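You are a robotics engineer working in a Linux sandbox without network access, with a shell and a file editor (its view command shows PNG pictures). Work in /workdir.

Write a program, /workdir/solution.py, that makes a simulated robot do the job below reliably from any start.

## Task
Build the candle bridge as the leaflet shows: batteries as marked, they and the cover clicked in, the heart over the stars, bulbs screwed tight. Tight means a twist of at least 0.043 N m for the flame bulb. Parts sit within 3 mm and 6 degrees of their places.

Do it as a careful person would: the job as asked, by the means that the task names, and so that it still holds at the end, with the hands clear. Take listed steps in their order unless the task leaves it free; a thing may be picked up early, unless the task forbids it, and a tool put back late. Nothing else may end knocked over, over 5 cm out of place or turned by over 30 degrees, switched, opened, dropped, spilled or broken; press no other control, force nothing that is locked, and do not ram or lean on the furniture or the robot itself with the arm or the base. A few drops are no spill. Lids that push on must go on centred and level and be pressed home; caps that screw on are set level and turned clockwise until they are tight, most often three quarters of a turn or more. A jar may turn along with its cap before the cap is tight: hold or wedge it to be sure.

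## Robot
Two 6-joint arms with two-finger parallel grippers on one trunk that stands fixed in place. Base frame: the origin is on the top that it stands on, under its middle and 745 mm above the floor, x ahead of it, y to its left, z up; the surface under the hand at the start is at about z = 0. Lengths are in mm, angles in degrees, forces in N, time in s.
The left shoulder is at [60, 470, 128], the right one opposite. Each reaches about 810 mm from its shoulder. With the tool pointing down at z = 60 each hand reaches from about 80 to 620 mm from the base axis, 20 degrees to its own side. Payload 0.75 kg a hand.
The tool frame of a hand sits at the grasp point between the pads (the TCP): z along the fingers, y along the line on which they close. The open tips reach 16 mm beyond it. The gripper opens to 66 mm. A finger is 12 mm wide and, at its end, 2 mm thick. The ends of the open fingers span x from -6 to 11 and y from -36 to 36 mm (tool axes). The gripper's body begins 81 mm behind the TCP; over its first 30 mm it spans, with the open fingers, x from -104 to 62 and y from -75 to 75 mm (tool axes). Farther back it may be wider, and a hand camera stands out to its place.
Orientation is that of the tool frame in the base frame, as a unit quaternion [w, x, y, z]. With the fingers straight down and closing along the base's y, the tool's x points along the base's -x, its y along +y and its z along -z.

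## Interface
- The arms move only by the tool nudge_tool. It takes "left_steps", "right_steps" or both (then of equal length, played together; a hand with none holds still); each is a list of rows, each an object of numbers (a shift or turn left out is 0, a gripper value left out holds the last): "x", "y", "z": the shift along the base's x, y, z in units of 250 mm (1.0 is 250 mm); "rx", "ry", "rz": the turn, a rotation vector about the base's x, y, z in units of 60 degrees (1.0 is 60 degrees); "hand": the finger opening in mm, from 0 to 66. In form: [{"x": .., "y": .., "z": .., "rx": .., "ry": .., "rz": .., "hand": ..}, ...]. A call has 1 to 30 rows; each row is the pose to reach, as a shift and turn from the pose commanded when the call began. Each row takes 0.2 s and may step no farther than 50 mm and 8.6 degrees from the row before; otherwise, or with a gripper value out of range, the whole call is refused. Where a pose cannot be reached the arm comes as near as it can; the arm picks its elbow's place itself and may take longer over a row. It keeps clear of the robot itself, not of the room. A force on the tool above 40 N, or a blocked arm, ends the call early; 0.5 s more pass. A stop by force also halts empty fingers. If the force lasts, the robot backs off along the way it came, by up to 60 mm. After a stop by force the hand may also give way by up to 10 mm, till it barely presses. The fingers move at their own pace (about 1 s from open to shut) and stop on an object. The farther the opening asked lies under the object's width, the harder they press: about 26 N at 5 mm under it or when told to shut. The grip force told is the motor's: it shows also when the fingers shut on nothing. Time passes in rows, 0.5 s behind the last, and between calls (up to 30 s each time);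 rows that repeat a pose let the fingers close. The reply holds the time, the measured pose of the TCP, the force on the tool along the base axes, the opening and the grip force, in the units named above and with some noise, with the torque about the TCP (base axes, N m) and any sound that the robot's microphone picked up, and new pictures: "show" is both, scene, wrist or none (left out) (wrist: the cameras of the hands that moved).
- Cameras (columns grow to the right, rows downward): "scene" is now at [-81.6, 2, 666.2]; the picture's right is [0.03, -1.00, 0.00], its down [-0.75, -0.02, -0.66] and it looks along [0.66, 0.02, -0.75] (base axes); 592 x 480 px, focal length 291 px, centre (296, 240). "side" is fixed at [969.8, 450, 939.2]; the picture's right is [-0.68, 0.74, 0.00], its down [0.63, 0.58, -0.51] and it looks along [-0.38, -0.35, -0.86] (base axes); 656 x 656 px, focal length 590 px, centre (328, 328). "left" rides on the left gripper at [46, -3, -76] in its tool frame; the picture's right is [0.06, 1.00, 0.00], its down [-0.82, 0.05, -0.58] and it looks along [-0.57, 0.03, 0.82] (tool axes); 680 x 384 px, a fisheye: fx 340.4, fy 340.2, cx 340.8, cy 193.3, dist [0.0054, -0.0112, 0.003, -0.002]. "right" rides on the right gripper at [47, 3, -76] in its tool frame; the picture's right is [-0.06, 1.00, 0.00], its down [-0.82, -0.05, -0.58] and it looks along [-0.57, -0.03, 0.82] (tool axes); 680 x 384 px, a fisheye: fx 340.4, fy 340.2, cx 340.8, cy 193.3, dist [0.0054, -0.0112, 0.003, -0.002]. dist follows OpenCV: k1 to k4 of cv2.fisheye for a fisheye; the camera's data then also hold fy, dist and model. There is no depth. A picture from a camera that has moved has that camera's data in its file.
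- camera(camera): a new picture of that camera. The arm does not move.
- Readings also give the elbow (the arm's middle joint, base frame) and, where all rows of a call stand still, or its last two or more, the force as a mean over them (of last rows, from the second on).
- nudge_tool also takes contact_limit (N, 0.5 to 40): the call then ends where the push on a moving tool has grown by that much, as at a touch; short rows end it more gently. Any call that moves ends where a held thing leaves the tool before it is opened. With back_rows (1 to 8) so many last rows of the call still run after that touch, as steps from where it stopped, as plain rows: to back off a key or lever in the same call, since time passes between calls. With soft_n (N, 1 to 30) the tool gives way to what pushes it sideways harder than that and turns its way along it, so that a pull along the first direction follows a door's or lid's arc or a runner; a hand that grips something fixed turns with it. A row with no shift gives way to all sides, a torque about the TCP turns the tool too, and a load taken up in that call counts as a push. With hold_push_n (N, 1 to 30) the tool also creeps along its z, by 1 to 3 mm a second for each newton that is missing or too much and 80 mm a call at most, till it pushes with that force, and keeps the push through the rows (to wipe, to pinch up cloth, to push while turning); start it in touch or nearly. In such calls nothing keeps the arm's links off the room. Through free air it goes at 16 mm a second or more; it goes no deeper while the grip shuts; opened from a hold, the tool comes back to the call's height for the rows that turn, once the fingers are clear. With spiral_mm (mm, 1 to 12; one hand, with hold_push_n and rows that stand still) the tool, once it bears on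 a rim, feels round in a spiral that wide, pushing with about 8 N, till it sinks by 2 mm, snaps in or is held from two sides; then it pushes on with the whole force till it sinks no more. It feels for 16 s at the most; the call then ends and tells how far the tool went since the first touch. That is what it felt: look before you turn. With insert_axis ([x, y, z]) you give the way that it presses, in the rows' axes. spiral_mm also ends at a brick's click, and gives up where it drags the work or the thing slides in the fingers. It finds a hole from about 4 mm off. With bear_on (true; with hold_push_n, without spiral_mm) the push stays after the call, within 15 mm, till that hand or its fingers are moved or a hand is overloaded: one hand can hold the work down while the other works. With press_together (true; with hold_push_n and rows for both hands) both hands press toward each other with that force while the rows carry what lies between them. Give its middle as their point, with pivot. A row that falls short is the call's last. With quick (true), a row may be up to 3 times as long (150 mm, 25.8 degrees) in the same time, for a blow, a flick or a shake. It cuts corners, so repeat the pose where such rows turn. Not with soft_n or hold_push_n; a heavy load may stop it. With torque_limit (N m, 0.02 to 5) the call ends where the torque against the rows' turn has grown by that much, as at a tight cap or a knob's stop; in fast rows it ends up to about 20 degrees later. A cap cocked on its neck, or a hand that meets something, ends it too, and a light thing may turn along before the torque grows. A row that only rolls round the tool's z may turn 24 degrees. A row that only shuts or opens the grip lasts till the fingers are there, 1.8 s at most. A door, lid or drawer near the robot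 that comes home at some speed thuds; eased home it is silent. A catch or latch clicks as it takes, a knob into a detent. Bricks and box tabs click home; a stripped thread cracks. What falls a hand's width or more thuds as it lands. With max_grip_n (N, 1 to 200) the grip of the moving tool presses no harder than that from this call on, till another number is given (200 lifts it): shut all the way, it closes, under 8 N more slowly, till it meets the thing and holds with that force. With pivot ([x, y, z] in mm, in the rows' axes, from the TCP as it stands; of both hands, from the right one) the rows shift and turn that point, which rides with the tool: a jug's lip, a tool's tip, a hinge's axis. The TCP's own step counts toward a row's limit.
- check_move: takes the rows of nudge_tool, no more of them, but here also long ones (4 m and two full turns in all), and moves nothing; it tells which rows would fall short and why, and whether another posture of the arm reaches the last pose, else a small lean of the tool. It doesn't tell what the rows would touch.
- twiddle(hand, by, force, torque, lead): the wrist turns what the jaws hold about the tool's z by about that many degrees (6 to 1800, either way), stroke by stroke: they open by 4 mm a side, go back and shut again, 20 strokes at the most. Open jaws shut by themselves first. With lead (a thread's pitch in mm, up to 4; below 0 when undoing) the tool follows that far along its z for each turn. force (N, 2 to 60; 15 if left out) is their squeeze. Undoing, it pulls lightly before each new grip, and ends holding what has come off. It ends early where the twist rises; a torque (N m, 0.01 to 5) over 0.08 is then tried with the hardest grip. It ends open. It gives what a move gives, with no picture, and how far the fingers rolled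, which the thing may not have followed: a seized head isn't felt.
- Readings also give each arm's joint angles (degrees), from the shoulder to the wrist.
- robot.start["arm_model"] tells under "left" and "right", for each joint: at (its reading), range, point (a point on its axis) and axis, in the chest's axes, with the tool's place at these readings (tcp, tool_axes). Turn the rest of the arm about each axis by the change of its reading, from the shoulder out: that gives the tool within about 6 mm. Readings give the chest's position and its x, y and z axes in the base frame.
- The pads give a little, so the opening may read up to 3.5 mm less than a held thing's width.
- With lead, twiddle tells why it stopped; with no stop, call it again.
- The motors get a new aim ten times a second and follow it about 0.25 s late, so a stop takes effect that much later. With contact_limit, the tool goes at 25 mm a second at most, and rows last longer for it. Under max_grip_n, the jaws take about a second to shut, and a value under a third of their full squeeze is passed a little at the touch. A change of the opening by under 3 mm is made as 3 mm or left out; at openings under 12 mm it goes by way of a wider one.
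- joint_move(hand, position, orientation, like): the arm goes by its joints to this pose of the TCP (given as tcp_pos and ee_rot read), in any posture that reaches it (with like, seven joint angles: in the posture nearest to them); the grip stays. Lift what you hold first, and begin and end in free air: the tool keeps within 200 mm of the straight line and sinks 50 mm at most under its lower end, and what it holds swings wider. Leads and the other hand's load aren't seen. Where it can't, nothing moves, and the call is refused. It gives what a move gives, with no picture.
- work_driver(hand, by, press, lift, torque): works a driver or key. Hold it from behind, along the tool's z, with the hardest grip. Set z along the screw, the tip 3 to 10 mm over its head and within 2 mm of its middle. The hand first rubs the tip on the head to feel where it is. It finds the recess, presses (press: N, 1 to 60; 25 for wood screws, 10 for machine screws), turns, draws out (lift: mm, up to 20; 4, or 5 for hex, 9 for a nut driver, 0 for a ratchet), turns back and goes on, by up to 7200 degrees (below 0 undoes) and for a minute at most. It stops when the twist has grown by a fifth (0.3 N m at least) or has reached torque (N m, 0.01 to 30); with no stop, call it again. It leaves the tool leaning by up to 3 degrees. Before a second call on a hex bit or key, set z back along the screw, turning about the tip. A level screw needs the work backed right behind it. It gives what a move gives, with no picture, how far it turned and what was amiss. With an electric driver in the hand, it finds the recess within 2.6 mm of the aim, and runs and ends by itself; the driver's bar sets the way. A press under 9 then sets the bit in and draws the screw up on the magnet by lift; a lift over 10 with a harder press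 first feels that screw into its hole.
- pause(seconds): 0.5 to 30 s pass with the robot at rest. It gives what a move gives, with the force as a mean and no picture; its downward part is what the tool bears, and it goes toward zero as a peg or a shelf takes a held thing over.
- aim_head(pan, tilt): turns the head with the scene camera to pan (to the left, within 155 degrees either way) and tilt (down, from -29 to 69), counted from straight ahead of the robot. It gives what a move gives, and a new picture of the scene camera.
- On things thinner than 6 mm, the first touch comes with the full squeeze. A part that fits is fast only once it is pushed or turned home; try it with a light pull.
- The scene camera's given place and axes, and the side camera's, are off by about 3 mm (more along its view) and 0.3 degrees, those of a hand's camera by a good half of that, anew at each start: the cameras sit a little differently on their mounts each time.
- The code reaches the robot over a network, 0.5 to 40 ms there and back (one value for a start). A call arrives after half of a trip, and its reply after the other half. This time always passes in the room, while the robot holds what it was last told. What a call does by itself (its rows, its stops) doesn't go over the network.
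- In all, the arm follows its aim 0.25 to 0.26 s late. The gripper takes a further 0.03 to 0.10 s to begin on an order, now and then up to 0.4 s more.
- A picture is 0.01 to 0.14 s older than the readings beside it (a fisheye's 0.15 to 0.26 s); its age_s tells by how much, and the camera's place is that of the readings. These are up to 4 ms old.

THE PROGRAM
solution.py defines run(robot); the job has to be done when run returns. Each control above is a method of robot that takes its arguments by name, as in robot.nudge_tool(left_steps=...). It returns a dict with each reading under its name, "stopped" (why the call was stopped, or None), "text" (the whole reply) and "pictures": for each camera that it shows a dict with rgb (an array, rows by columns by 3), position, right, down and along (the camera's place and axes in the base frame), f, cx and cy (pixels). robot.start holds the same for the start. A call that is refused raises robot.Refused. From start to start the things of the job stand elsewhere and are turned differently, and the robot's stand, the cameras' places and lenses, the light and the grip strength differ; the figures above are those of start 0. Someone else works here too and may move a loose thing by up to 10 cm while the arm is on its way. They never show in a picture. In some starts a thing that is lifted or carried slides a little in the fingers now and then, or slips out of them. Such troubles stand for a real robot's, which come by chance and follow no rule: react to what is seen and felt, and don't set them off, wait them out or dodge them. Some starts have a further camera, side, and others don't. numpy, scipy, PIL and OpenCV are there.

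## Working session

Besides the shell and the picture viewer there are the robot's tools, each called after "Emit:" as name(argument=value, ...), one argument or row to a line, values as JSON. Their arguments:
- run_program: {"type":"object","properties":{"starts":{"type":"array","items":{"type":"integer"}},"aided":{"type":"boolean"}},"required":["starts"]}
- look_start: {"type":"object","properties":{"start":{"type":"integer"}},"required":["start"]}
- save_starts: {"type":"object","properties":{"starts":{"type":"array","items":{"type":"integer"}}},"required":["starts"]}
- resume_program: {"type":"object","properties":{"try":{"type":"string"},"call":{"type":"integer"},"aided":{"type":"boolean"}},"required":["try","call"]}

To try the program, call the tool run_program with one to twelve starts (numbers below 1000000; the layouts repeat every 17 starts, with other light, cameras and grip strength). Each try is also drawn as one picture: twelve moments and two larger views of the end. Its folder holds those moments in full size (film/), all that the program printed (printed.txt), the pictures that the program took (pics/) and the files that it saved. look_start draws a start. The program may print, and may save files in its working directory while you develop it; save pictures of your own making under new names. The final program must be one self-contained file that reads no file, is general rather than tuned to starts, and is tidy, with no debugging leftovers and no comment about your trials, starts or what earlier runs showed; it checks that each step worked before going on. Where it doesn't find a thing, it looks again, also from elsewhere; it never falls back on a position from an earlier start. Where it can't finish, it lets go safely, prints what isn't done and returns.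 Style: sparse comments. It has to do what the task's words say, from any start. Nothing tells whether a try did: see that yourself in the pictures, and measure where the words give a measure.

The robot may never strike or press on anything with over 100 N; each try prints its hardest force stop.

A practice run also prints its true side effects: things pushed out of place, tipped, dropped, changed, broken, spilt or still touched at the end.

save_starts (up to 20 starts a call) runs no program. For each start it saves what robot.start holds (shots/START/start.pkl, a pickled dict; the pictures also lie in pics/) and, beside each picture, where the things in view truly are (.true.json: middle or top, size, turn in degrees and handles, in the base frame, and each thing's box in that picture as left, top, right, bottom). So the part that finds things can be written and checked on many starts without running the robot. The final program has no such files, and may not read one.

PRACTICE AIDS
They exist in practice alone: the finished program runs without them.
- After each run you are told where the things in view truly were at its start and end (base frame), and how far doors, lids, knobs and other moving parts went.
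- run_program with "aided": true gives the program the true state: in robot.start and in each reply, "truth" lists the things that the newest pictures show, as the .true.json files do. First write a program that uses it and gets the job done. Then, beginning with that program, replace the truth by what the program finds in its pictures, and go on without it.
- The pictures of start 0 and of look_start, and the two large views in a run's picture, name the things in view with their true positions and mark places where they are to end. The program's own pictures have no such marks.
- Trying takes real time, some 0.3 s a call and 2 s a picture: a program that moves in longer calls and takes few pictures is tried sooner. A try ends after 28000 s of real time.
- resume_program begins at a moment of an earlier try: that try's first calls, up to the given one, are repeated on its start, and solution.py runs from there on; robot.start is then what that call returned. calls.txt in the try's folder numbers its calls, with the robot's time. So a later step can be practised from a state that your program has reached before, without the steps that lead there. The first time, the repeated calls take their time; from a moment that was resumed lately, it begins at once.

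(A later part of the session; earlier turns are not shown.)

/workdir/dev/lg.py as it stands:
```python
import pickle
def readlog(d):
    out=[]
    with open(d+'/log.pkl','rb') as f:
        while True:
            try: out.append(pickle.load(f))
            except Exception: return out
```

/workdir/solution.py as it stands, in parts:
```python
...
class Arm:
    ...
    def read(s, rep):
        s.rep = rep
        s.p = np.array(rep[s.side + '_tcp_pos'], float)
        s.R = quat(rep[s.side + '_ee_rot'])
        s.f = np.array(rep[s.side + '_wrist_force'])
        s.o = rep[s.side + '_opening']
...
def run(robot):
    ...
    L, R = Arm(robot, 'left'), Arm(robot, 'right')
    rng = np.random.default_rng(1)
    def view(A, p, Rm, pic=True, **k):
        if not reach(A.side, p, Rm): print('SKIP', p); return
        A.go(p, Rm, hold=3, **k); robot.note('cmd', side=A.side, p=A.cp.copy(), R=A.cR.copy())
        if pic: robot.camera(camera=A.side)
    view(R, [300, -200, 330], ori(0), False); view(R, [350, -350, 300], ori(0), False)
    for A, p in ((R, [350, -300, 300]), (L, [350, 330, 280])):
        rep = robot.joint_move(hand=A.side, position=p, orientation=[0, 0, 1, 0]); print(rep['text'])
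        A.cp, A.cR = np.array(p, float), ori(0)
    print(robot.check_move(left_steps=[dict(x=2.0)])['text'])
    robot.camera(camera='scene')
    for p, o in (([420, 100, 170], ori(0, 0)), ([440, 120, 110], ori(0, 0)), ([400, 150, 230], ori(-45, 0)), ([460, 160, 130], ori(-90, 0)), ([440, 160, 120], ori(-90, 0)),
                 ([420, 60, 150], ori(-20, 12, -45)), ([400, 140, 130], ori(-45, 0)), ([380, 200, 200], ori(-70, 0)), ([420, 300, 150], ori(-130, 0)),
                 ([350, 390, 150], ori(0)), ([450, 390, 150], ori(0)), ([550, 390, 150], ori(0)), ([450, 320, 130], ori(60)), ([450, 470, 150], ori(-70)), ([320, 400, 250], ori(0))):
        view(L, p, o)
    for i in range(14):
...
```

View /workdir/tmp/a.png

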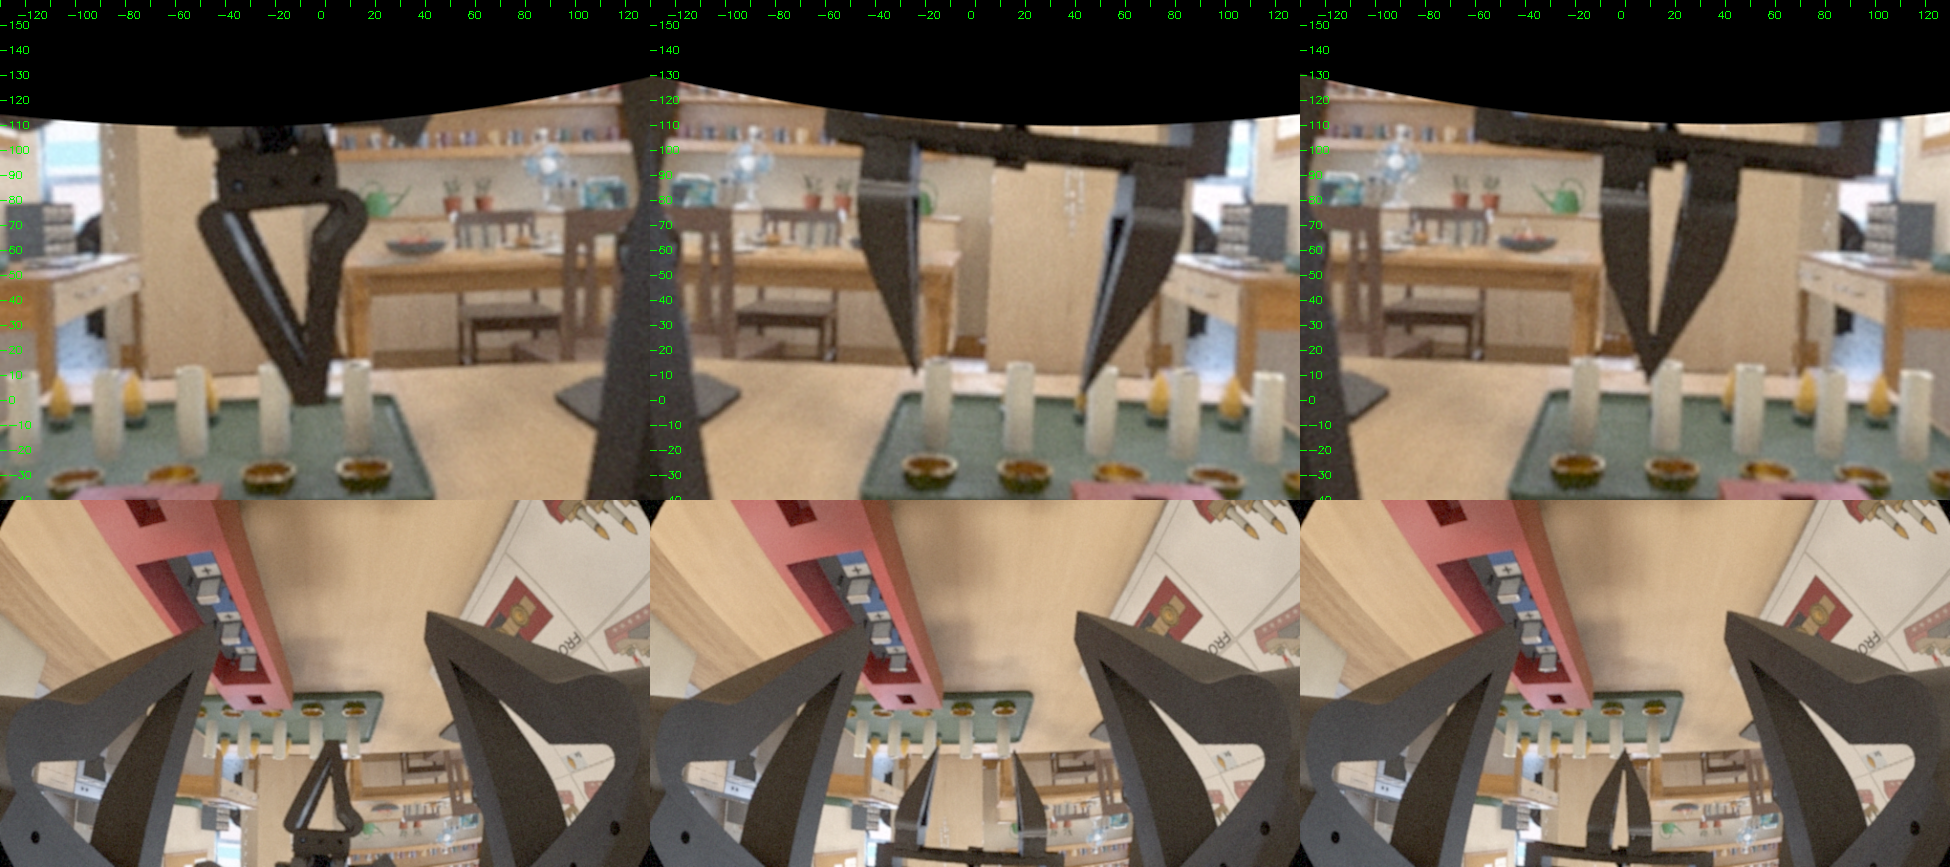

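```bash
cd /workdir
mkdir -p src; cat > src/10_geom.py <<'E'
"""Builds the advent candle bridge: batteries, cover, arch, drip rings, sleeves, bulbs.

Parts are located by fitting their edges in the hand cameras. The same fits calibrate each arm, whose
readings are off by degrees. Lengths are in mm and angles in degrees; poses are 4x4 matrices.
"""
import cv2
import numpy as np
from scipy.ndimage import gaussian_filter1d, map_coordinates
from scipy.spatial import ConvexHull
from scipy.spatial.transform import Rotation

X, Y, Z = np.eye(3)
RAD = np.pi / 180


# ---------------------------------------------------------------- geometry

def unit(v):
    return v / (np.linalg.norm(v, axis=-1, keepdims=True) + 1e-12)


def norm(v):
    return float(np.linalg.norm(v))


def wrap(angle):
    return (angle + 180) % 360 - 180


def heading(v):
    return np.degrees(np.arctan2(v[1], v[0]))


def angle_between(a, b):
    return np.degrees(np.arccos(np.clip(unit(a) @ unit(b), -1, 1)))


def at(x=0., y=0., z=0.):
    T = np.eye(4)
    T[:3, 3] = x, y, z
    return T


def turn(vector):
    T = np.eye(4)
    T[:3, :3] = cv2.Rodrigues(np.asarray(vector, float) * RAD)[0]
    return T


def flat(x, y, z, yaw):
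    return at(x, y, z) @ turn(Z * yaw)


def pos(T):
    return T[:3, 3].copy()


def yaw_of(T):
    return heading(T[:3, 0])


def lean_of(T):
    return angle_between(T[:3, 2], Z)


def rotvec(T):
    return Rotation.from_matrix(T[:3, :3]).as_rotvec(degrees=True)


def inv(T):
    return np.linalg.inv(T)


def carry(T, points):
    return np.asarray(points, float) @ T[:3, :3].T + T[:3, 3]


def shifted(T, shift):
    return at(*shift) @ T


def twisted(T, twist, about=None):
    """T turned by twist[3:] about a point (its own origin by default), then shifted by twist[:3]."""
    about = pos(T) if about is None else about
    return at(*(about + twist[:3])) @ turn(twist[3:]) @ at(*-about) @ T


def twist_between(A, B):
    return np.r_[pos(B) - pos(A), rotvec(B @ inv(A))]


def lever(r):
    """Maps a twist about a point to the same twist about the point r further on."""
    A = np.eye(6)
    A[:3, 3:] = np.cross(np.eye(3), r).T * RAD
    return A


def downward(yaw, tilt=0., toward=None):
    """Fingers down with the camera facing yaw; the tips are swung out by tilt toward a heading."""
    toward = yaw if toward is None else toward
    return turn(Z * toward) @ turn(-Y * tilt) @ turn(Z * (yaw - toward)) @ turn(Y * 180)

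E
cat > src/20_shapes.py <<'E'

# ---------------------------------------------------------------- part models

# An edge is sought as a rise, from outside to inside, of one of these mixes of log R, G, B.
MIXES = np.array([[1, -1, 0], [.33, .33, .33], [-.33, -.33, -.33], [-.6, 0, .6], [.6, 0, -.6], [-1.2, 1.2, 0],
                  [1, -2, 1]], np.float32)
RED, LIGHT, DARK, BLUE, GOLD, GREEN, GREY = range(len(MIXES))


class Shape:
    """Visible edges and occluding convex solids of a rigid thing."""

    def __init__(self):
        self.sharp, self.round, self.solids = [], [], []

    def solid(self, points):
        self.solids.append(np.unique(ConvexHull(points).equations.round(5), axis=0))
        return self

    def edge(self, a, b, face, side, kind, crease=None, gap=4.):
        """An edge of the face with normal `face`; `side` is the normal of the face beyond it."""
        a, b = np.array(a, float), np.array(b, float)
        n = max(2, int(norm(b - a) / gap))
        points = a + (np.arange(n)[:, None] + .7) / (n + .4) * (b - a)
        self._add(points, unit(b - a), face, side, kind, crease)

    def _add(self, points, along, face, side, kind, crease):
        columns = [np.broadcast_to(v, points.shape) for v in (points, along, face, side)]
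        kinds = np.tile([-1 if k is None else k for k in (kind, crease)], (len(points), 1))
        self.sharp.append(np.hstack(columns + [kinds]))

    def outline(self, corners, face, kind, crease=None, gap=4., hole=False, skip=()):
        corners = np.array(corners, float)
        area = np.cross(corners, np.roll(corners, -1, 0)).sum(0) @ face
        for i, (a, b) in enumerate(zip(corners, np.roll(corners, -1, 0))):
            if i not in skip:
                side = unit(np.cross(b - a, face)) * np.sign(area) * (-1 if hole else 1)
                self.edge(a, b, face, side, kind, crease, gap)
        return self

    def circle(self, centre, radius, face, kind, crease=None, hole=False, n=28):
        u = unit(np.cross(face, X if abs(face[0]) < .9 else Y))
        t = np.arange(n)[:, None] * 2 * np.pi / n
        out = np.cos(t) * u + np.sin(t) * np.cross(face, u)
        self._add(np.array(centre) + radius * out, np.cross(face, out), face, -out if hole else out, kind, crease)
        return self

    def foot(self, centre, radius, axis, kind, n=28):
        """The far rim of a cylinder, seen past its wall."""
        u = unit(np.cross(axis, X if abs(axis[0]) < .9 else Y))
        t = np.arange(n)[:, None] * 2 * np.pi / n
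        out = np.cos(t) * u + np.sin(t) * np.cross(axis, u)
        self._add(np.array(centre) + radius * out, np.cross(axis, out), out, -axis, kind, None)
        return self

    def turned(self, origin, axis, profile, kind, gap=3., solid=True):
        """The silhouette of a body of revolution; profile lists (height, radius)."""
        h, r = np.array(profile, float).T
        if kind is not None:
            n = max(2, int((h[-1] - h[0]) / gap))
            s = h[0] + (np.arange(n) + .6) / (n + .2) * (h[-1] - h[0])
            slope = (np.interp(s + .5, h, r) - np.interp(s - .5, h, r))
            self.round.append(np.c_[np.array(origin) + s[:, None] * axis, np.tile(axis, (n, 1)),
                                    np.interp(s, h, r), slope, np.full(n, kind)])
        if solid:
            u = unit(np.cross(axis, X if abs(axis[0]) < .9 else Y))
            t = np.arange(12)[:, None] * np.pi / 6
            out = np.cos(t) * u + np.sin(t) * np.cross(axis, u)
            few = slice(None, None, max(1, len(h) // 4))
            self.solid(np.vstack([np.array(origin) + a * axis + b * out for a, b in zip(h[few], r[few])]))
        return self

    def block(self, low, high, kind, crease=None, gap=4., solid=True):
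        (a, b, c), (d, e, f) = low, high
        top = np.array([(a, b, f), (d, b, f), (d, e, f), (a, e, f)], float)
        self.outline(top, Z, kind, crease, gap)
        for i, normal in enumerate((-Y, X, Y, -X)):
            p, q, down = top[i], top[(i + 1) % 4], Z * (c - f)
            self.outline([p, q, q + down, p + down], normal, kind, gap=gap, skip=(0,))
        return self.solid(np.vstack([top, top + down])) if solid else self

    def add(self, other, T=np.eye(4), edges=True):
        R = T[:3, :3]
        for s in other.sharp if edges else ():
            self.sharp.append(np.c_[carry(T, s[:, :3]), (s[:, 3:12].reshape(-1, 3) @ R.T).reshape(-1, 9), s[:, 12:]])
        for s in other.round if edges else ():
            self.round.append(np.c_[carry(T, s[:, :3]), s[:, 3:6] @ R.T, s[:, 6:]])
        self.solids += [s @ inv(T) for s in other.solids]
        return self

    def hides(self, eye, points, spare=1.5, grow=0.):
        ray = points - eye
        end = 1 - spare / np.linalg.norm(ray, axis=1)
        hidden = np.zeros(len(points), bool)
        for planes in self.solids:
            rate = ray @ planes[:, :3].T
            t = -(planes[:, :3] @ eye + planes[:, 3] - grow) / np.where(abs(rate) < 1e-9, 1e-9, rate)
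            enter = np.where(rate < 0, t, 0).max(1)
            hidden |= enter < np.minimum(np.where(rate >= 0, t, np.inf).min(1), end)
        return hidden

    def edges(self, eye):
        """Points on visible edges, the outward normals of their planes of sight, and their kinds."""
        found = []
        if self.sharp:
            s = np.vstack(self.sharp)
            p, along, face, side = s[:, 0:3], s[:, 3:6], s[:, 6:9], s[:, 9:12]
            sight = unit(eye - p)
            facing = (side * sight).sum(1)
            kind = np.where(facing > 0, s[:, 13], s[:, 12])
            kind = np.where((facing > 0) & (facing < .04) & (s[:, 12] != s[:, 13]), -1, kind)
            out = unit(np.cross(sight, along))
            across = np.cross(along, face)
            out *= np.sign((out * across).sum(1) * (across * side).sum(1))[:, None]
            found.append(np.c_[p, out, kind][((face * sight).sum(1) > .08) & (kind >= 0)])
        if self.round:
            s = np.vstack(self.round)
            centre, axis, r, slope = s[:, 0:3], s[:, 3:6], s[:, 6], s[:, 7]
            height = ((eye - centre) * axis).sum(1)
            radial = eye - centre - height[:, None] * axis
            c = (r + slope * height) / (np.linalg.norm(radial, axis=1) + 1e-9)
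            for sign in (1, -1):
                out = (c[:, None] * unit(radial)
                       + sign * np.sqrt(np.clip(1 - c * c, 0, 1))[:, None] * np.cross(axis, unit(radial)))
                found.append(np.c_[centre + r[:, None] * out, unit(out - slope[:, None] * axis), s[:, 8]][abs(c) < .97])
        e = np.vstack(found)
        e = e[~self.hides(eye, e[:, :3], grow=-.4)]
        return e[:, :3], e[:, 3:6], e[:, 6].astype(int)


def rectangle(x, length, width, z):
    return [(x + a * length / 2, b * width / 2, z) for a, b in ((-1, -1), (1, -1), (1, 1), (-1, 1))]


PLINTH_TOP, SEAT_Z, SEATS = 42., 21., (-61., 0., 61.)
POSTS, STEPS, POST_TALL, TENON = (-120., -60., 0., 60., 120.), (35., 70., 105., 70., 35.), 70., 18.
TRAY_Z = 4.


def plinth_shape(bay=True):
    """Origin under its middle, x toward the cells' plus ends; the stars face -y."""
    s = Shape().block((-168, -38, 0), (168, 38, PLINTH_TOP), RED, LIGHT, 6, solid=False)
    for low, high in (((-168, -38), (168, -28.2)), ((-168, 28.2), (168, 38)),
                      ((-168, -38), (-92.2, 38)), ((92.2, -38), (168, 38))):
        s.solid([(x, y, z) for x in (low[0], high[0]) for y in (low[1], high[1]) for z in (0, PLINTH_TOP)])
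    for x in (-135, 135):
        s.outline(rectangle(x, 31, 19, PLINTH_TOP), Z, LIGHT, LIGHT, 3, hole=True)
    if bay:
        s.outline(rectangle(0, 184.4, 56.4, PLINTH_TOP), Z, RED, LIGHT, 4, hole=True)
        for x in SEATS:
            s.outline(rectangle(x - 6.2, 32.6, 20.4, 8.2), Z, BLUE, BLUE, 4, skip=(1, 3))
            s.edge((x + 10.1, -9, 8.2), (x + 10.1, 9, 8.2), Z, X, BLUE, BLUE, 3)
        for x in (-91.5, -30.5, 30.5, 91.5):
            s.solid([(x + a, b, z) for a in (-5.5, 5.5) for b in (-9, 9) for z in (8, 27)])
    return s


def ring_shape():
    s = Shape().turned((0, 0, 0), Z, [(0, 18), (12, 18)], GOLD, solid=False).foot((0, 0, 0), 18, Z, GOLD)
    s.circle((0, 0, 12), 18, Z, GOLD, LIGHT, n=36)
    return s.turned((0, 0, 0), Z, [(0, 18), (12, 18)], None)


def sleeve_shape():
    s = Shape().turned((0, 0, 0), Z, [(0, 11), (65, 11)], LIGHT).foot((0, 0, 0), 11, Z, LIGHT, 20)
    return s.circle((0, 0, 65), 11, Z, LIGHT, LIGHT).circle((0, 0, 65), 7.3, Z, LIGHT, LIGHT, hole=True)


def cell_shape():
    """Origin in its middle, x toward the white plus end."""
    s = Shape().turned((0, 0, 0), X, [(-24, 13), (13, 13)], BLUE, solid=False)
    s.turned((0, 0, 0), X, [(15, 13), (23, 13)], LIGHT, solid=False)
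    s.foot((-25, 0, 0), 13, X, BLUE).foot((14, 0, 0), 13, -X, BLUE).foot((24, 0, 0), 13, -X, LIGHT)
    return s.turned((0, 0, 0), X, [(-25, 13), (24, 13)], None)


def cover_shape():
    s = Shape().block((-95, -30, 0), (95, 30, 3), GREY, gap=4)
    return s.block((-18, -5, 3), (18, 5, 21), None, LIGHT, gap=3)


def arch_shape():
    """Origin between the shoulders of its tenons; the heart faces -y."""
    s = Shape()
    half = [(0, 68), (116, 0), (155, 0), (155, 35), (90, 35), (90, 70), (30, 70), (30, 105)]
    profile = half + [(-x, z) for x, z in half[:0:-1]]
    for y in (-12, 12):
        s.outline([(x, y, z) for x, z in profile], Y * np.sign(y), GOLD, gap=5)
    for sign in (-1, 1):
        for piece in ([(0, 68), (30, 50.4), (30, 105), (0, 105)], [(30, 50.4), (90, 15.2), (90, 70), (30, 70)],
                      [(90, 15.2), (116, 0), (155, 0), (155, 35), (90, 35)]):
            s.solid([(sign * x, y, z) for x, z in piece for y in (-12, 12)])
    for x, z in zip(POSTS, STEPS):
        s.turned((x, 0, z), Z, [(1, 6), (57, 6)], DARK, solid=False).foot((x, 0, z), 6, Z, DARK, 12)
        s.turned((x, 0, z), Z, [(59, 6), (69, 6)], GOLD, solid=False).turned((x, 0, z), Z, [(0, 6), (70, 6)], None)
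        s.foot((x, 0, z + 58), 6, Z, GOLD, 14).circle((x, 0, z + 70), 4.7, Z, LIGHT, LIGHT, hole=True, n=16)
    return s


def finger_solids(opening):
    """The fingers in the tool frame."""
    s = Shape()
    rows = [(16.5, -6.5, 6.5, -.3, 2.6), (-14, -19, 10, 2, 16), (-38, -29, 14, 3.6, 24), (-50, -34, 30, 4.5, 28),
            (-70, -37, 30, 6, 28)]
    for sign in (-1, 1):
        for pair in zip(rows, rows[1:]):
            s.solid([(x, sign * (opening / 2 + y), z) for z, *xy in pair for x in xy[:2] for y in xy[2:]])
    return s

E
cat > src/30_view.py <<'E'

# ---------------------------------------------------------------- pictures and fitting

class View:
    """A picture with the pose of its camera and whatever blocks its sight."""

    def __init__(self, picture):
        self.rgb = picture['rgb'].astype(np.float32)
        u, _, v = np.linalg.svd(np.c_[picture['right'], picture['down'], picture['along']])
        self.pose = at(*picture['position'])
        self.pose[:3, :3] = u @ v
        self.f = np.array([picture['f'], picture.get('fy', picture['f'])])
        self.centre = np.array([picture['cx'], picture['cy']]) - .5
        self.dist = picture.get('dist')
        self.log = np.log(cv2.GaussianBlur(self.rgb, (0, 0), .8) + 12)
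        self.blocker = Shape()
        self.doubt = np.zeros((6, 0))
        self._slopes = {}

    def _bend(self, t):
        return t * (1 + t * t * np.polyval(self.dist[::-1], t * t))

    def pixels(self, q):
        if self.dist is None:
            return q[..., :2] / np.maximum(q[..., 2:], 1e-3) * self.f + self.centre
        r = np.hypot(q[..., 0], q[..., 1]) + 1e-9
        t = np.minimum(np.arctan2(r, q[..., 2]), 1.5)
        return q[..., :2] * (self._bend(t) / r)[..., None] * self.f + self.centre

    def project(self, points):
        return self.pixels(carry(inv(self.pose), points))

    def rays(self, uv):
        m = (np.asarray(uv, float) - self.centre) / self.f
        r = np.linalg.norm(m, axis=-1, keepdims=True) + 1e-9
        t = np.arctan(r) if self.dist is None else r
        for _ in range(0 if self.dist is None else 4):
            t = t + r - self._bend(t)
        return np.concatenate([m / r * np.sin(t), np.cos(t)], -1) @ self.pose[:3, :3].T

    def on_level(self, uv, z):
        d = self.rays(uv)
        return pos(self.pose) + d * (z - self.pose[2, 3]) / np.minimum(d[..., 2:], -.02)

    def inside(self, uv, rim=4):
        h, w = self.rgb.shape[:2]
        ok = (uv[..., 0] > rim) & (uv[..., 0] < w - 1 - rim) & (uv[..., 1] > rim) & (uv[..., 1] < h - 1 - rim)
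        return ok if self.dist is None else ok & (np.linalg.norm(uv - self.centre, axis=-1) < 355)

    def clear(self, q):
        """Which points (camera frame) the picture can show."""
        return self.inside(self.pixels(q)) & ~self.blocker.hides(np.zeros(3), q, spare=0, grow=1.2)

    def slopes(self, blur):
        if blur not in self._slopes:
            smooth = cv2.GaussianBlur(self.log, (0, 0), blur)
            self._slopes[blur] = [np.gradient(smooth, axis=a) * 2.5 * np.hypot(blur, 1.3) for a in (1, 0)]
        return self._slopes[blur]

    def sample(self, image, uv):
        uv = uv.astype(np.float32)
        return cv2.remap(image, uv[..., 0], uv[..., 1], cv2.INTER_LINEAR, borderMode=cv2.BORDER_REPLICATE)


class Fit:
    """Fits a shape to a view. The columns of `slack` are the one-sigma twists that its pose may take."""

    def __init__(self, view, shape, pose, slack, camera=True, search=True):
        self.view, self.shape, self.prior = view, shape, pose
        self.doubt = view.doubt if camera else np.zeros((6, 0))
        self.k = self.doubt.shape[1]
        self.slack = slack
        self.basis = np.c_[-lever(pos(pose) - pos(view.pose)) @ self.doubt, slack]
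        self.z = np.zeros(self.basis.shape[1])
        self.information = np.zeros((len(self.z),) * 2)
        self.seen = self.matched = 0
        self.scatter = np.inf
        best = None
        for z in self._starts() if search else [self.z]:
            self.z = z
            for reach in (7, 5, 3.5, 2.5, 2.5):
                self._refine(reach)
            merit = self.matched - .4 * self.seen - self.z @ self.z
            if best is None or merit > best[0]:
                best = merit, self.z, self.information, self.seen, self.matched, self.scatter
        _, self.z, self.information, self.seen, self.matched, self.scatter = best
        self.camera, self.pose = self._poses(self.z)
        self.share = self.matched / max(self.seen, 1)

    def _poses(self, z):
        return (twisted(self.view.pose, self.doubt @ z[:self.k]), twisted(self.prior, self.slack @ z[self.k:]))

    def _edges(self, z, everywhere=False):
        camera, pose = self._poses(z)
        T = inv(camera) @ pose
        p, out, kind = self.shape.edges(pos(inv(T)))
        q, out = carry(T, p), out @ T[:3, :3].T
        keep = self.view.inside(self.view.pixels(q), -30) if everywhere else self.view.clear(q)
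        q, out, kind = q[keep], out[keep], kind[keep]
        R = camera[:3, :3]
        arm = (q - pos(T)) @ R.T
        basis = np.c_[-lever(pos(pose) - pos(camera)) @ self.doubt, self.slack]
        moves = basis[None, :3] + np.cross(basis[3:].T[None] * RAD, arm[:, None]).transpose(0, 2, 1)
        return q, out, kind, np.einsum('ji,njk->nik', R, moves)

    def _starts(self):
        """Promising poses from a random search over the prior, narrowed in rounds."""
        view, rng = self.view, np.random.default_rng(0)
        q, out, kind, moves = self._edges(self.z, everywhere=True)
        if len(q) < 6:
            return [self.z]
        pick = rng.permutation(len(q))[:220]
        q, out, kind, moves = q[pick], out[pick], kind[pick], moves[pick]
        uv = view.pixels(q)
        normal = unit(view.pixels(q + .2 * out) - uv)
        grid = np.stack(np.meshgrid(np.arange(0, view.rgb.shape[1], 4.), np.arange(0, view.rgb.shape[0], 4.)), -1)
        rays = view.rays(grid.reshape(-1, 2)) @ view.pose[:3, :3]
        usable = view.clear(rays * np.median(np.linalg.norm(q, axis=1))).reshape(grid.shape[:2]).astype(np.float32)
        sensitivity = (view.pixels(q[:, None] + .02 * moves.transpose(0, 2, 1)) - uv[:, None]) / .02
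        gain, axes = np.linalg.eigh(np.einsum('nia,nja->ij', sensitivity, sensitivity) / len(q))
        gain = np.sqrt(np.maximum(gain, 1e-9))
        if gain.max() < 1.5:
            return [self.z]

        def score(zs, blur):
            p = view.pixels(q + np.einsum('nik,sk->sni', moves, zs))
            gx, gy = (np.einsum('snc,nc->sn', view.sample(g, p), MIXES[kind]) for g in view.slopes(blur))
            rise = -(gx * normal[:, 0] + gy * normal[:, 1])
            rise = np.clip((rise - .6 * abs(gx * normal[:, 1] - gy * normal[:, 0])) / .3, 0, 1)
            ok = view.sample(usable, p / 4) * view.inside(p)
            return (rise * ok + .25 * (1 - ok)).mean(1) - .004 * (zs * zs).sum(1)

        live = gain > .7
        zs = (rng.normal(size=(int(np.clip(60 * gain.max(), 300, 3000)), len(gain))) * 1.3 * live) @ axes.T
        starts = zs[:0]
        for blur, step in ((5., 7.), (5., 5.), (3., 3.5), (3., 2.5), (1.5, 2.), (1.5, 0.)):
            if blur > gain.max() and step:
                continue
            order = np.argsort(-score(zs, blur))
            starts = []
            for z in zs[order[:400]]:
                if len(starts) < 12 and all(norm((z - s) @ axes * gain) > 3 + step for s in starts):
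                    starts.append(z)
            noise = rng.normal(size=(70 * len(starts), len(gain))) * np.minimum(step / gain, .8) * live
            zs = np.vstack([starts, np.repeat(starts, 70, 0) + noise @ axes.T])
        return starts[:3]

    def _refine(self, reach):
        view = self.view
        q, out, kind, moves = self._edges(self.z)
        self.seen, self.matched = len(q), 0
        if len(q) < 4:
            return
        mm_per_px = np.linalg.norm(q, axis=1) / view.f[0]
        t = np.arange(-reach - 4, reach + 4.1, .5)
        uv = view.pixels(q[:, None] + out[:, None] * (mm_per_px[:, None] * t)[..., None])
        profile = np.einsum('ntc,nc->nt', view.sample(view.log, uv), MIXES[kind])
        rise = -gaussian_filter1d(profile, 1.5, order=1) * 8
        peak = (rise[:, 8:-8] >= rise[:, 7:-9]) & (rise[:, 8:-8] >= rise[:, 9:-7])
        merit = np.minimum(rise[:, 8:-8], .5) * peak * np.exp(-.5 * (t[8:-8] / reach) ** 2)
        rows, i = np.arange(len(q)), merit.argmax(1) + 8
        strength = np.where(merit.max(1) > 0, rise[rows, i], 0)

        # The edge lies where the colour changes fastest between the colours on its two sides.
        colour = view.sample(view.rgb, uv)
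        change = unit(colour[rows, i + 5] - colour[rows, i - 5])
        steep = gaussian_filter1d(np.einsum('ntc,nc->nt', colour, change), 2., order=1)
        i = i - 3 + steep[rows[:, None], i[:, None] + np.arange(-3, 4)].argmax(1)
        a, b, c = steep[rows, i - 1], steep[rows, i], steep[rows, i + 1]
        offset = t[i] + .25 * np.clip((a - c) / np.minimum(a - 2 * b + c, -1e-6), -1, 1)

        sure = np.clip((strength - .05) / .1, 0, 1)
        J = np.einsum('ni,nik->nk', out, moves) / mm_per_px[:, None]
        step, spread = np.zeros(len(self.z)), reach / 4
        for _ in range(6):
            miss = offset - J @ step
            weight = sure / (1 + (miss / spread) ** 2) ** 2 / (1.5 * spread) ** 2
            self.information = J.T @ (weight[:, None] * J)
            step = np.linalg.solve(self.information + np.eye(len(step)), J.T @ (weight * offset) - self.z)
        self.z = self.z + step
        miss = abs(offset - J @ step)
        good = (sure > .3) & (miss < 1.2)
        self.matched = int(good.sum())
        self.scatter = float(np.sqrt(np.mean(miss[good] ** 2))) if good.any() else np.inf

    def good(self, share=.55, count=20):
        return self.share >= share and self.matched >= count


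def slack(shift=0., rise=0., tilt=0., spin=0.):
    """Twists for a thing that stands on a level surface."""
    return np.diag([shift, shift, rise, tilt, tilt, spin])

E
cat > dev/tools.py <<'E'
import sys,glob,pickle,json,time
sys.path.insert(0,'/workdir/dev')
from lg import readlog
for _f in sorted(glob.glob('/workdir/src/*.py')): exec(compile(open(_f).read(),_f,'exec'))
np.set_printoptions(precision=2,suppress=True,linewidth=220)
COL=[(0,0,255),(255,255,255),(255,0,255),(255,128,0),(0,255,255),(0,255,0),(255,255,0)]
def draw(view,items,s=1,gamma=.75,text=None,block=False):
    im=(255*(view.rgb[:,:,::-1]/255.)**gamma).astype(np.uint8)
    if block:
        g=np.stack(np.meshgrid(np.arange(im.shape[1]*1.),np.arange(im.shape[0]*1.)),-1)[::2,::2]
        m=view.clear(view.rays(g.reshape(-1,2))@view.pose[:3,:3]*200).reshape(g.shape[:2]).astype(np.uint8)
        cs,_=cv2.findContours(m,cv2.RETR_LIST,cv2.CHAIN_APPROX_NONE); cv2.drawContours(im,[c*2 for c in cs],-1,(0,255,0),1)
    if s!=1: im=cv2.resize(im,None,fx=s,fy=s,interpolation=cv2.INTER_CUBIC)
    for it in items:
        if isinstance(it,Fit): shape,T=it.shape,inv(it.camera)@it.pose
        else: shape,T=it[0],inv(view.pose)@it[1]
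        p,o,k=shape.edges(pos(inv(T))); q=carry(T,p); ok=view.clear(q)
        for u,kk in zip(view.pixels(q[ok]),k[ok]): cv2.circle(im,tuple(int(v) for v in np.round(((u+.5)*s-.5)*8)),8,(0,255,0) if isinstance(it,Fit) else COL[kk],-1,cv2.LINE_AA,3)
    if text: cv2.putText(im,text,(3,14),0,.5,(0,0,0),3); cv2.putText(im,text,(3,14),0,.5,(255,255,255),1)
    return im
def sheet(ims,cols,name='/workdir/tmp/a.png'):
    H=max(i.shape[0] for i in ims);W=max(i.shape[1] for i in ims)
    ims=[cv2.copyMakeBorder(i,0,H-i.shape[0],0,W-i.shape[1],0) for i in ims]
    while len(ims)%cols: ims.append(ims[0]*0)
    cv2.imwrite(name,np.vstack([np.hstack(ims[i:i+cols]) for i in range(0,len(ims),cols)]))
def rect_im(view,T,xr,yr,s=4,gamma=.7):
    x,y=np.meshgrid(np.arange(xr[0],xr[1],1/s),np.arange(yr[1],yr[0],-1/s))
    uv=view.project(carry(T,np.stack([x,y,0*x],-1))).astype(np.float32)
    im=np.clip(cv2.remap(view.rgb[:,:,::-1].copy(),uv[...,0],uv[...,1],cv2.INTER_CUBIC),0,255); im=(255*(im/255.)**gamma).astype(np.uint8)
    st=5 if s>=6 else 10
    for v in range(int(np.ceil(xr[0]/st)*st),int(xr[1]),st):
        a=int((v-xr[0])*s); cv2.line(im,(a,0),(a,6),(0,255,0))
        if v%(2*st)==0: cv2.putText(im,str(v),(a-8,18),0,.35,(0,255,0))
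    for v in range(int(np.ceil(yr[0]/st)*st),int(yr[1]),st):
        a=int((yr[1]-v)*s); cv2.line(im,(0,a),(6,a),(0,255,0)); cv2.putText(im,str(v),(8,a+3),0,.35,(0,255,0))
    return im
E
cat > dev/c1.py <<'E'
from tools import *
MOUNT={'left':at(46.6,-2.65,-76.1)@turn([-28.06,-26.42,83.62]),'right':at(46.9,2.45,-76.3)@turn([-26.9,-28.45,90.22])}
def handview(pic,side,opening=66):
    v=View(pic); v.blocker=Shape().add(finger_solids(opening),inv(MOUNT[side]))
    tcp=v.pose@inv(MOUNT[side]); v.doubt=lever(pos(v.pose)-pos(tcp))@np.diag([5,5,5,3,3,3.]); return v
def world(truth):
    s=Shape()
    for t in truth:
        x,y,z=t['centre']; n=t['name']
        if n=='candle plinth': s.add(plinth_shape(),flat(x,y,0,t['yaw']))
        if n=='drip ring': s.add(ring_shape(),flat(x,y,4,0))
        if n=='candle sleeve': s.add(sleeve_shape(),flat(x,y,4,0))
        if n=='blue battery': s.add(cell_shape(),flat(x,y,17,t['yaw']))
        if n=='battery cover': s.add(cover_shape(),flat(x,y,4,t['yaw']))
        if n=='stepped arch': s.add(arch_shape(),flat(x,y,22,t['yaw']))
    return s
if __name__=='__main__':
  for d in sys.argv[1:]:
    L=readlog('runs/'+d); W=world(L[0][2]['truth']); out=[]; ims=[]
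    for n,k,r in L:
        if n=='nudge_tool': rep=r
        if n=='camera' and k['camera']!='scene':
            s=k['camera']; v=handview(r['pictures'][s],s,rep[s+'_opening']); t=time.time()
            f=Fit(v,W,np.eye(4),np.zeros((6,0)))
            tr,tt=v.pose@inv(MOUNT[s]),f.camera@inv(MOUNT[s])
            print(s,pos(tr).round(0),twist_between(tr,tt),f.seen,f.matched,round(f.scatter,2),round(time.time()-t,1))
            out.append((s,tr,tt,f.share,f.matched,r['pictures'][s],rep)); ims.append(draw(v,[f],block=True,text=str(len(ims))))
    pickle.dump(out,open('tmp/cal_'+d+'.pkl','wb'))
    sheet([ims[i] for i in (1,3,9,12,15,20,22,24,28)],3)
E
cd /workdir; python3 dev/c1.py 005_start3
```

```text
left [419. 102. 163.] [ 0.36  4.38  2.02 -0.88  2.49 -0.33] 627 497 0.44 0.5
left [438. 120. 105.] [ 0.47  3.74  2.84 -1.21  2.75  0.06] 415 317 0.45 0.5
left [401. 148. 212.] [ 0.39  3.68  2.75 -0.87  2.82 -0.34] 833 703 0.44 0.4
left [455. 159. 128.] [-0.12  3.51  2.29 -0.98  2.64  0.25] 439 378 0.4 0.4
left [437. 163. 104.] [-1.22  3.1   2.05 -0.9   2.25  0.54] 236 225 0.24 0.4
left [418.  63. 140.] [ 0.37  4.55  0.46 -0.61  2.07  0.13] 465 353 0.37 0.4
left [398. 139. 113.] [-0.49  2.63  1.9  -0.7   2.42  0.54] 517 421 0.47 0.4
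left [382. 196. 188.] [-1.16  2.11  3.18 -0.83  2.7   0.21] 743 558 0.44 0.4
left [419. 299. 141.] [-1.05  0.83  1.37 -1.15  2.05  0.32] 239 190 0.48 0.4
left [350. 390. 143.] [-0.26 -1.01  1.53 -2.05  1.83  0.59] 724 593 0.5 0.4
left [446. 392. 144.] [ 0.15 -1.44  2.53 -1.79  2.1   0.51] 750 642 0.49 0.4
left [550. 388. 141.] [-0.11  0.34  2.03 -2.11  1.7  -0.07] 340 300 0.45 0.4
left [451. 321. 116.] [ 0.94  1.25  1.28 -1.78  2.18  0.73] 501 416 0.44 0.4
left [449. 469. 138.] [-1.   -1.33  1.68 -2.31  1.09  0.54] 745 591 0.45 0.4
left [321. 401. 247.] [-1.19 -1.21  0.84 -2.14  1.6  -0.18] 823 641 0.46 0.4
right [ 417. -151.  193.] [ 2.19  4.51 -2.07 -3.48 -2.87  0.64] 818 607 0.5 0.4
right [ 425. -103.  141.] [ 0.59  3.44 -2.83 -3.13 -3.15  1.07] 368 355 0.39 0.4
right [425. -43. 101.] [-1.41  4.15 -4.87 -3.24 -3.27  1.24] 653 475 0.51 0.4
right [427. -21.  96.] [-2.87  4.44 -6.17 -3.33 -3.03  1.34] 1066 678 0.5 0.4
right [398. -62. 118.] [ 1.45  4.06 -0.02 -1.69 -2.12  2.18] 358 230 0.54 0.4
right [ 419. -168.  114.] [ 0.89  3.36 -3.28 -2.99 -2.94  2.  ] 387 261 0.39 0.4
right [ 447. -170.  123.] [ 2.87  3.15 -4.41 -2.18 -3.08  1.91] 401 227 0.47 0.4
right [ 423. -170.  229.] [ 2.78  4.34 -4.04 -3.2  -3.15  0.22] 732 530 0.48 0.4
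right [ 400. -259.  249.] [ 3.05  3.25 -2.87 -3.72 -2.83  0.41] 773 619 0.55 0.4
right [ 399. -202.  234.] [ 4.99  1.07 -2.91 -2.99 -3.03  0.49] 530 390 0.56 0.4
right [397. -70. 153.] [-5.27  4.22 -5.84 -3.76 -2.45  1.76] 948 545 0.52 0.4
right [397. -70. 153.] [-5.22  4.28 -5.87 -3.79 -2.47  1.76] 949 568 0.52 0.4
right [397. -70. 154.] [-5.21  4.23 -5.82 -3.77 -2.42  1.73] 951 579 0.54 0.4
left [398. 131. 133.] [-0.47  0.82  3.16  0.62  2.8   1.  ] 127 115 0.3 0.4
```

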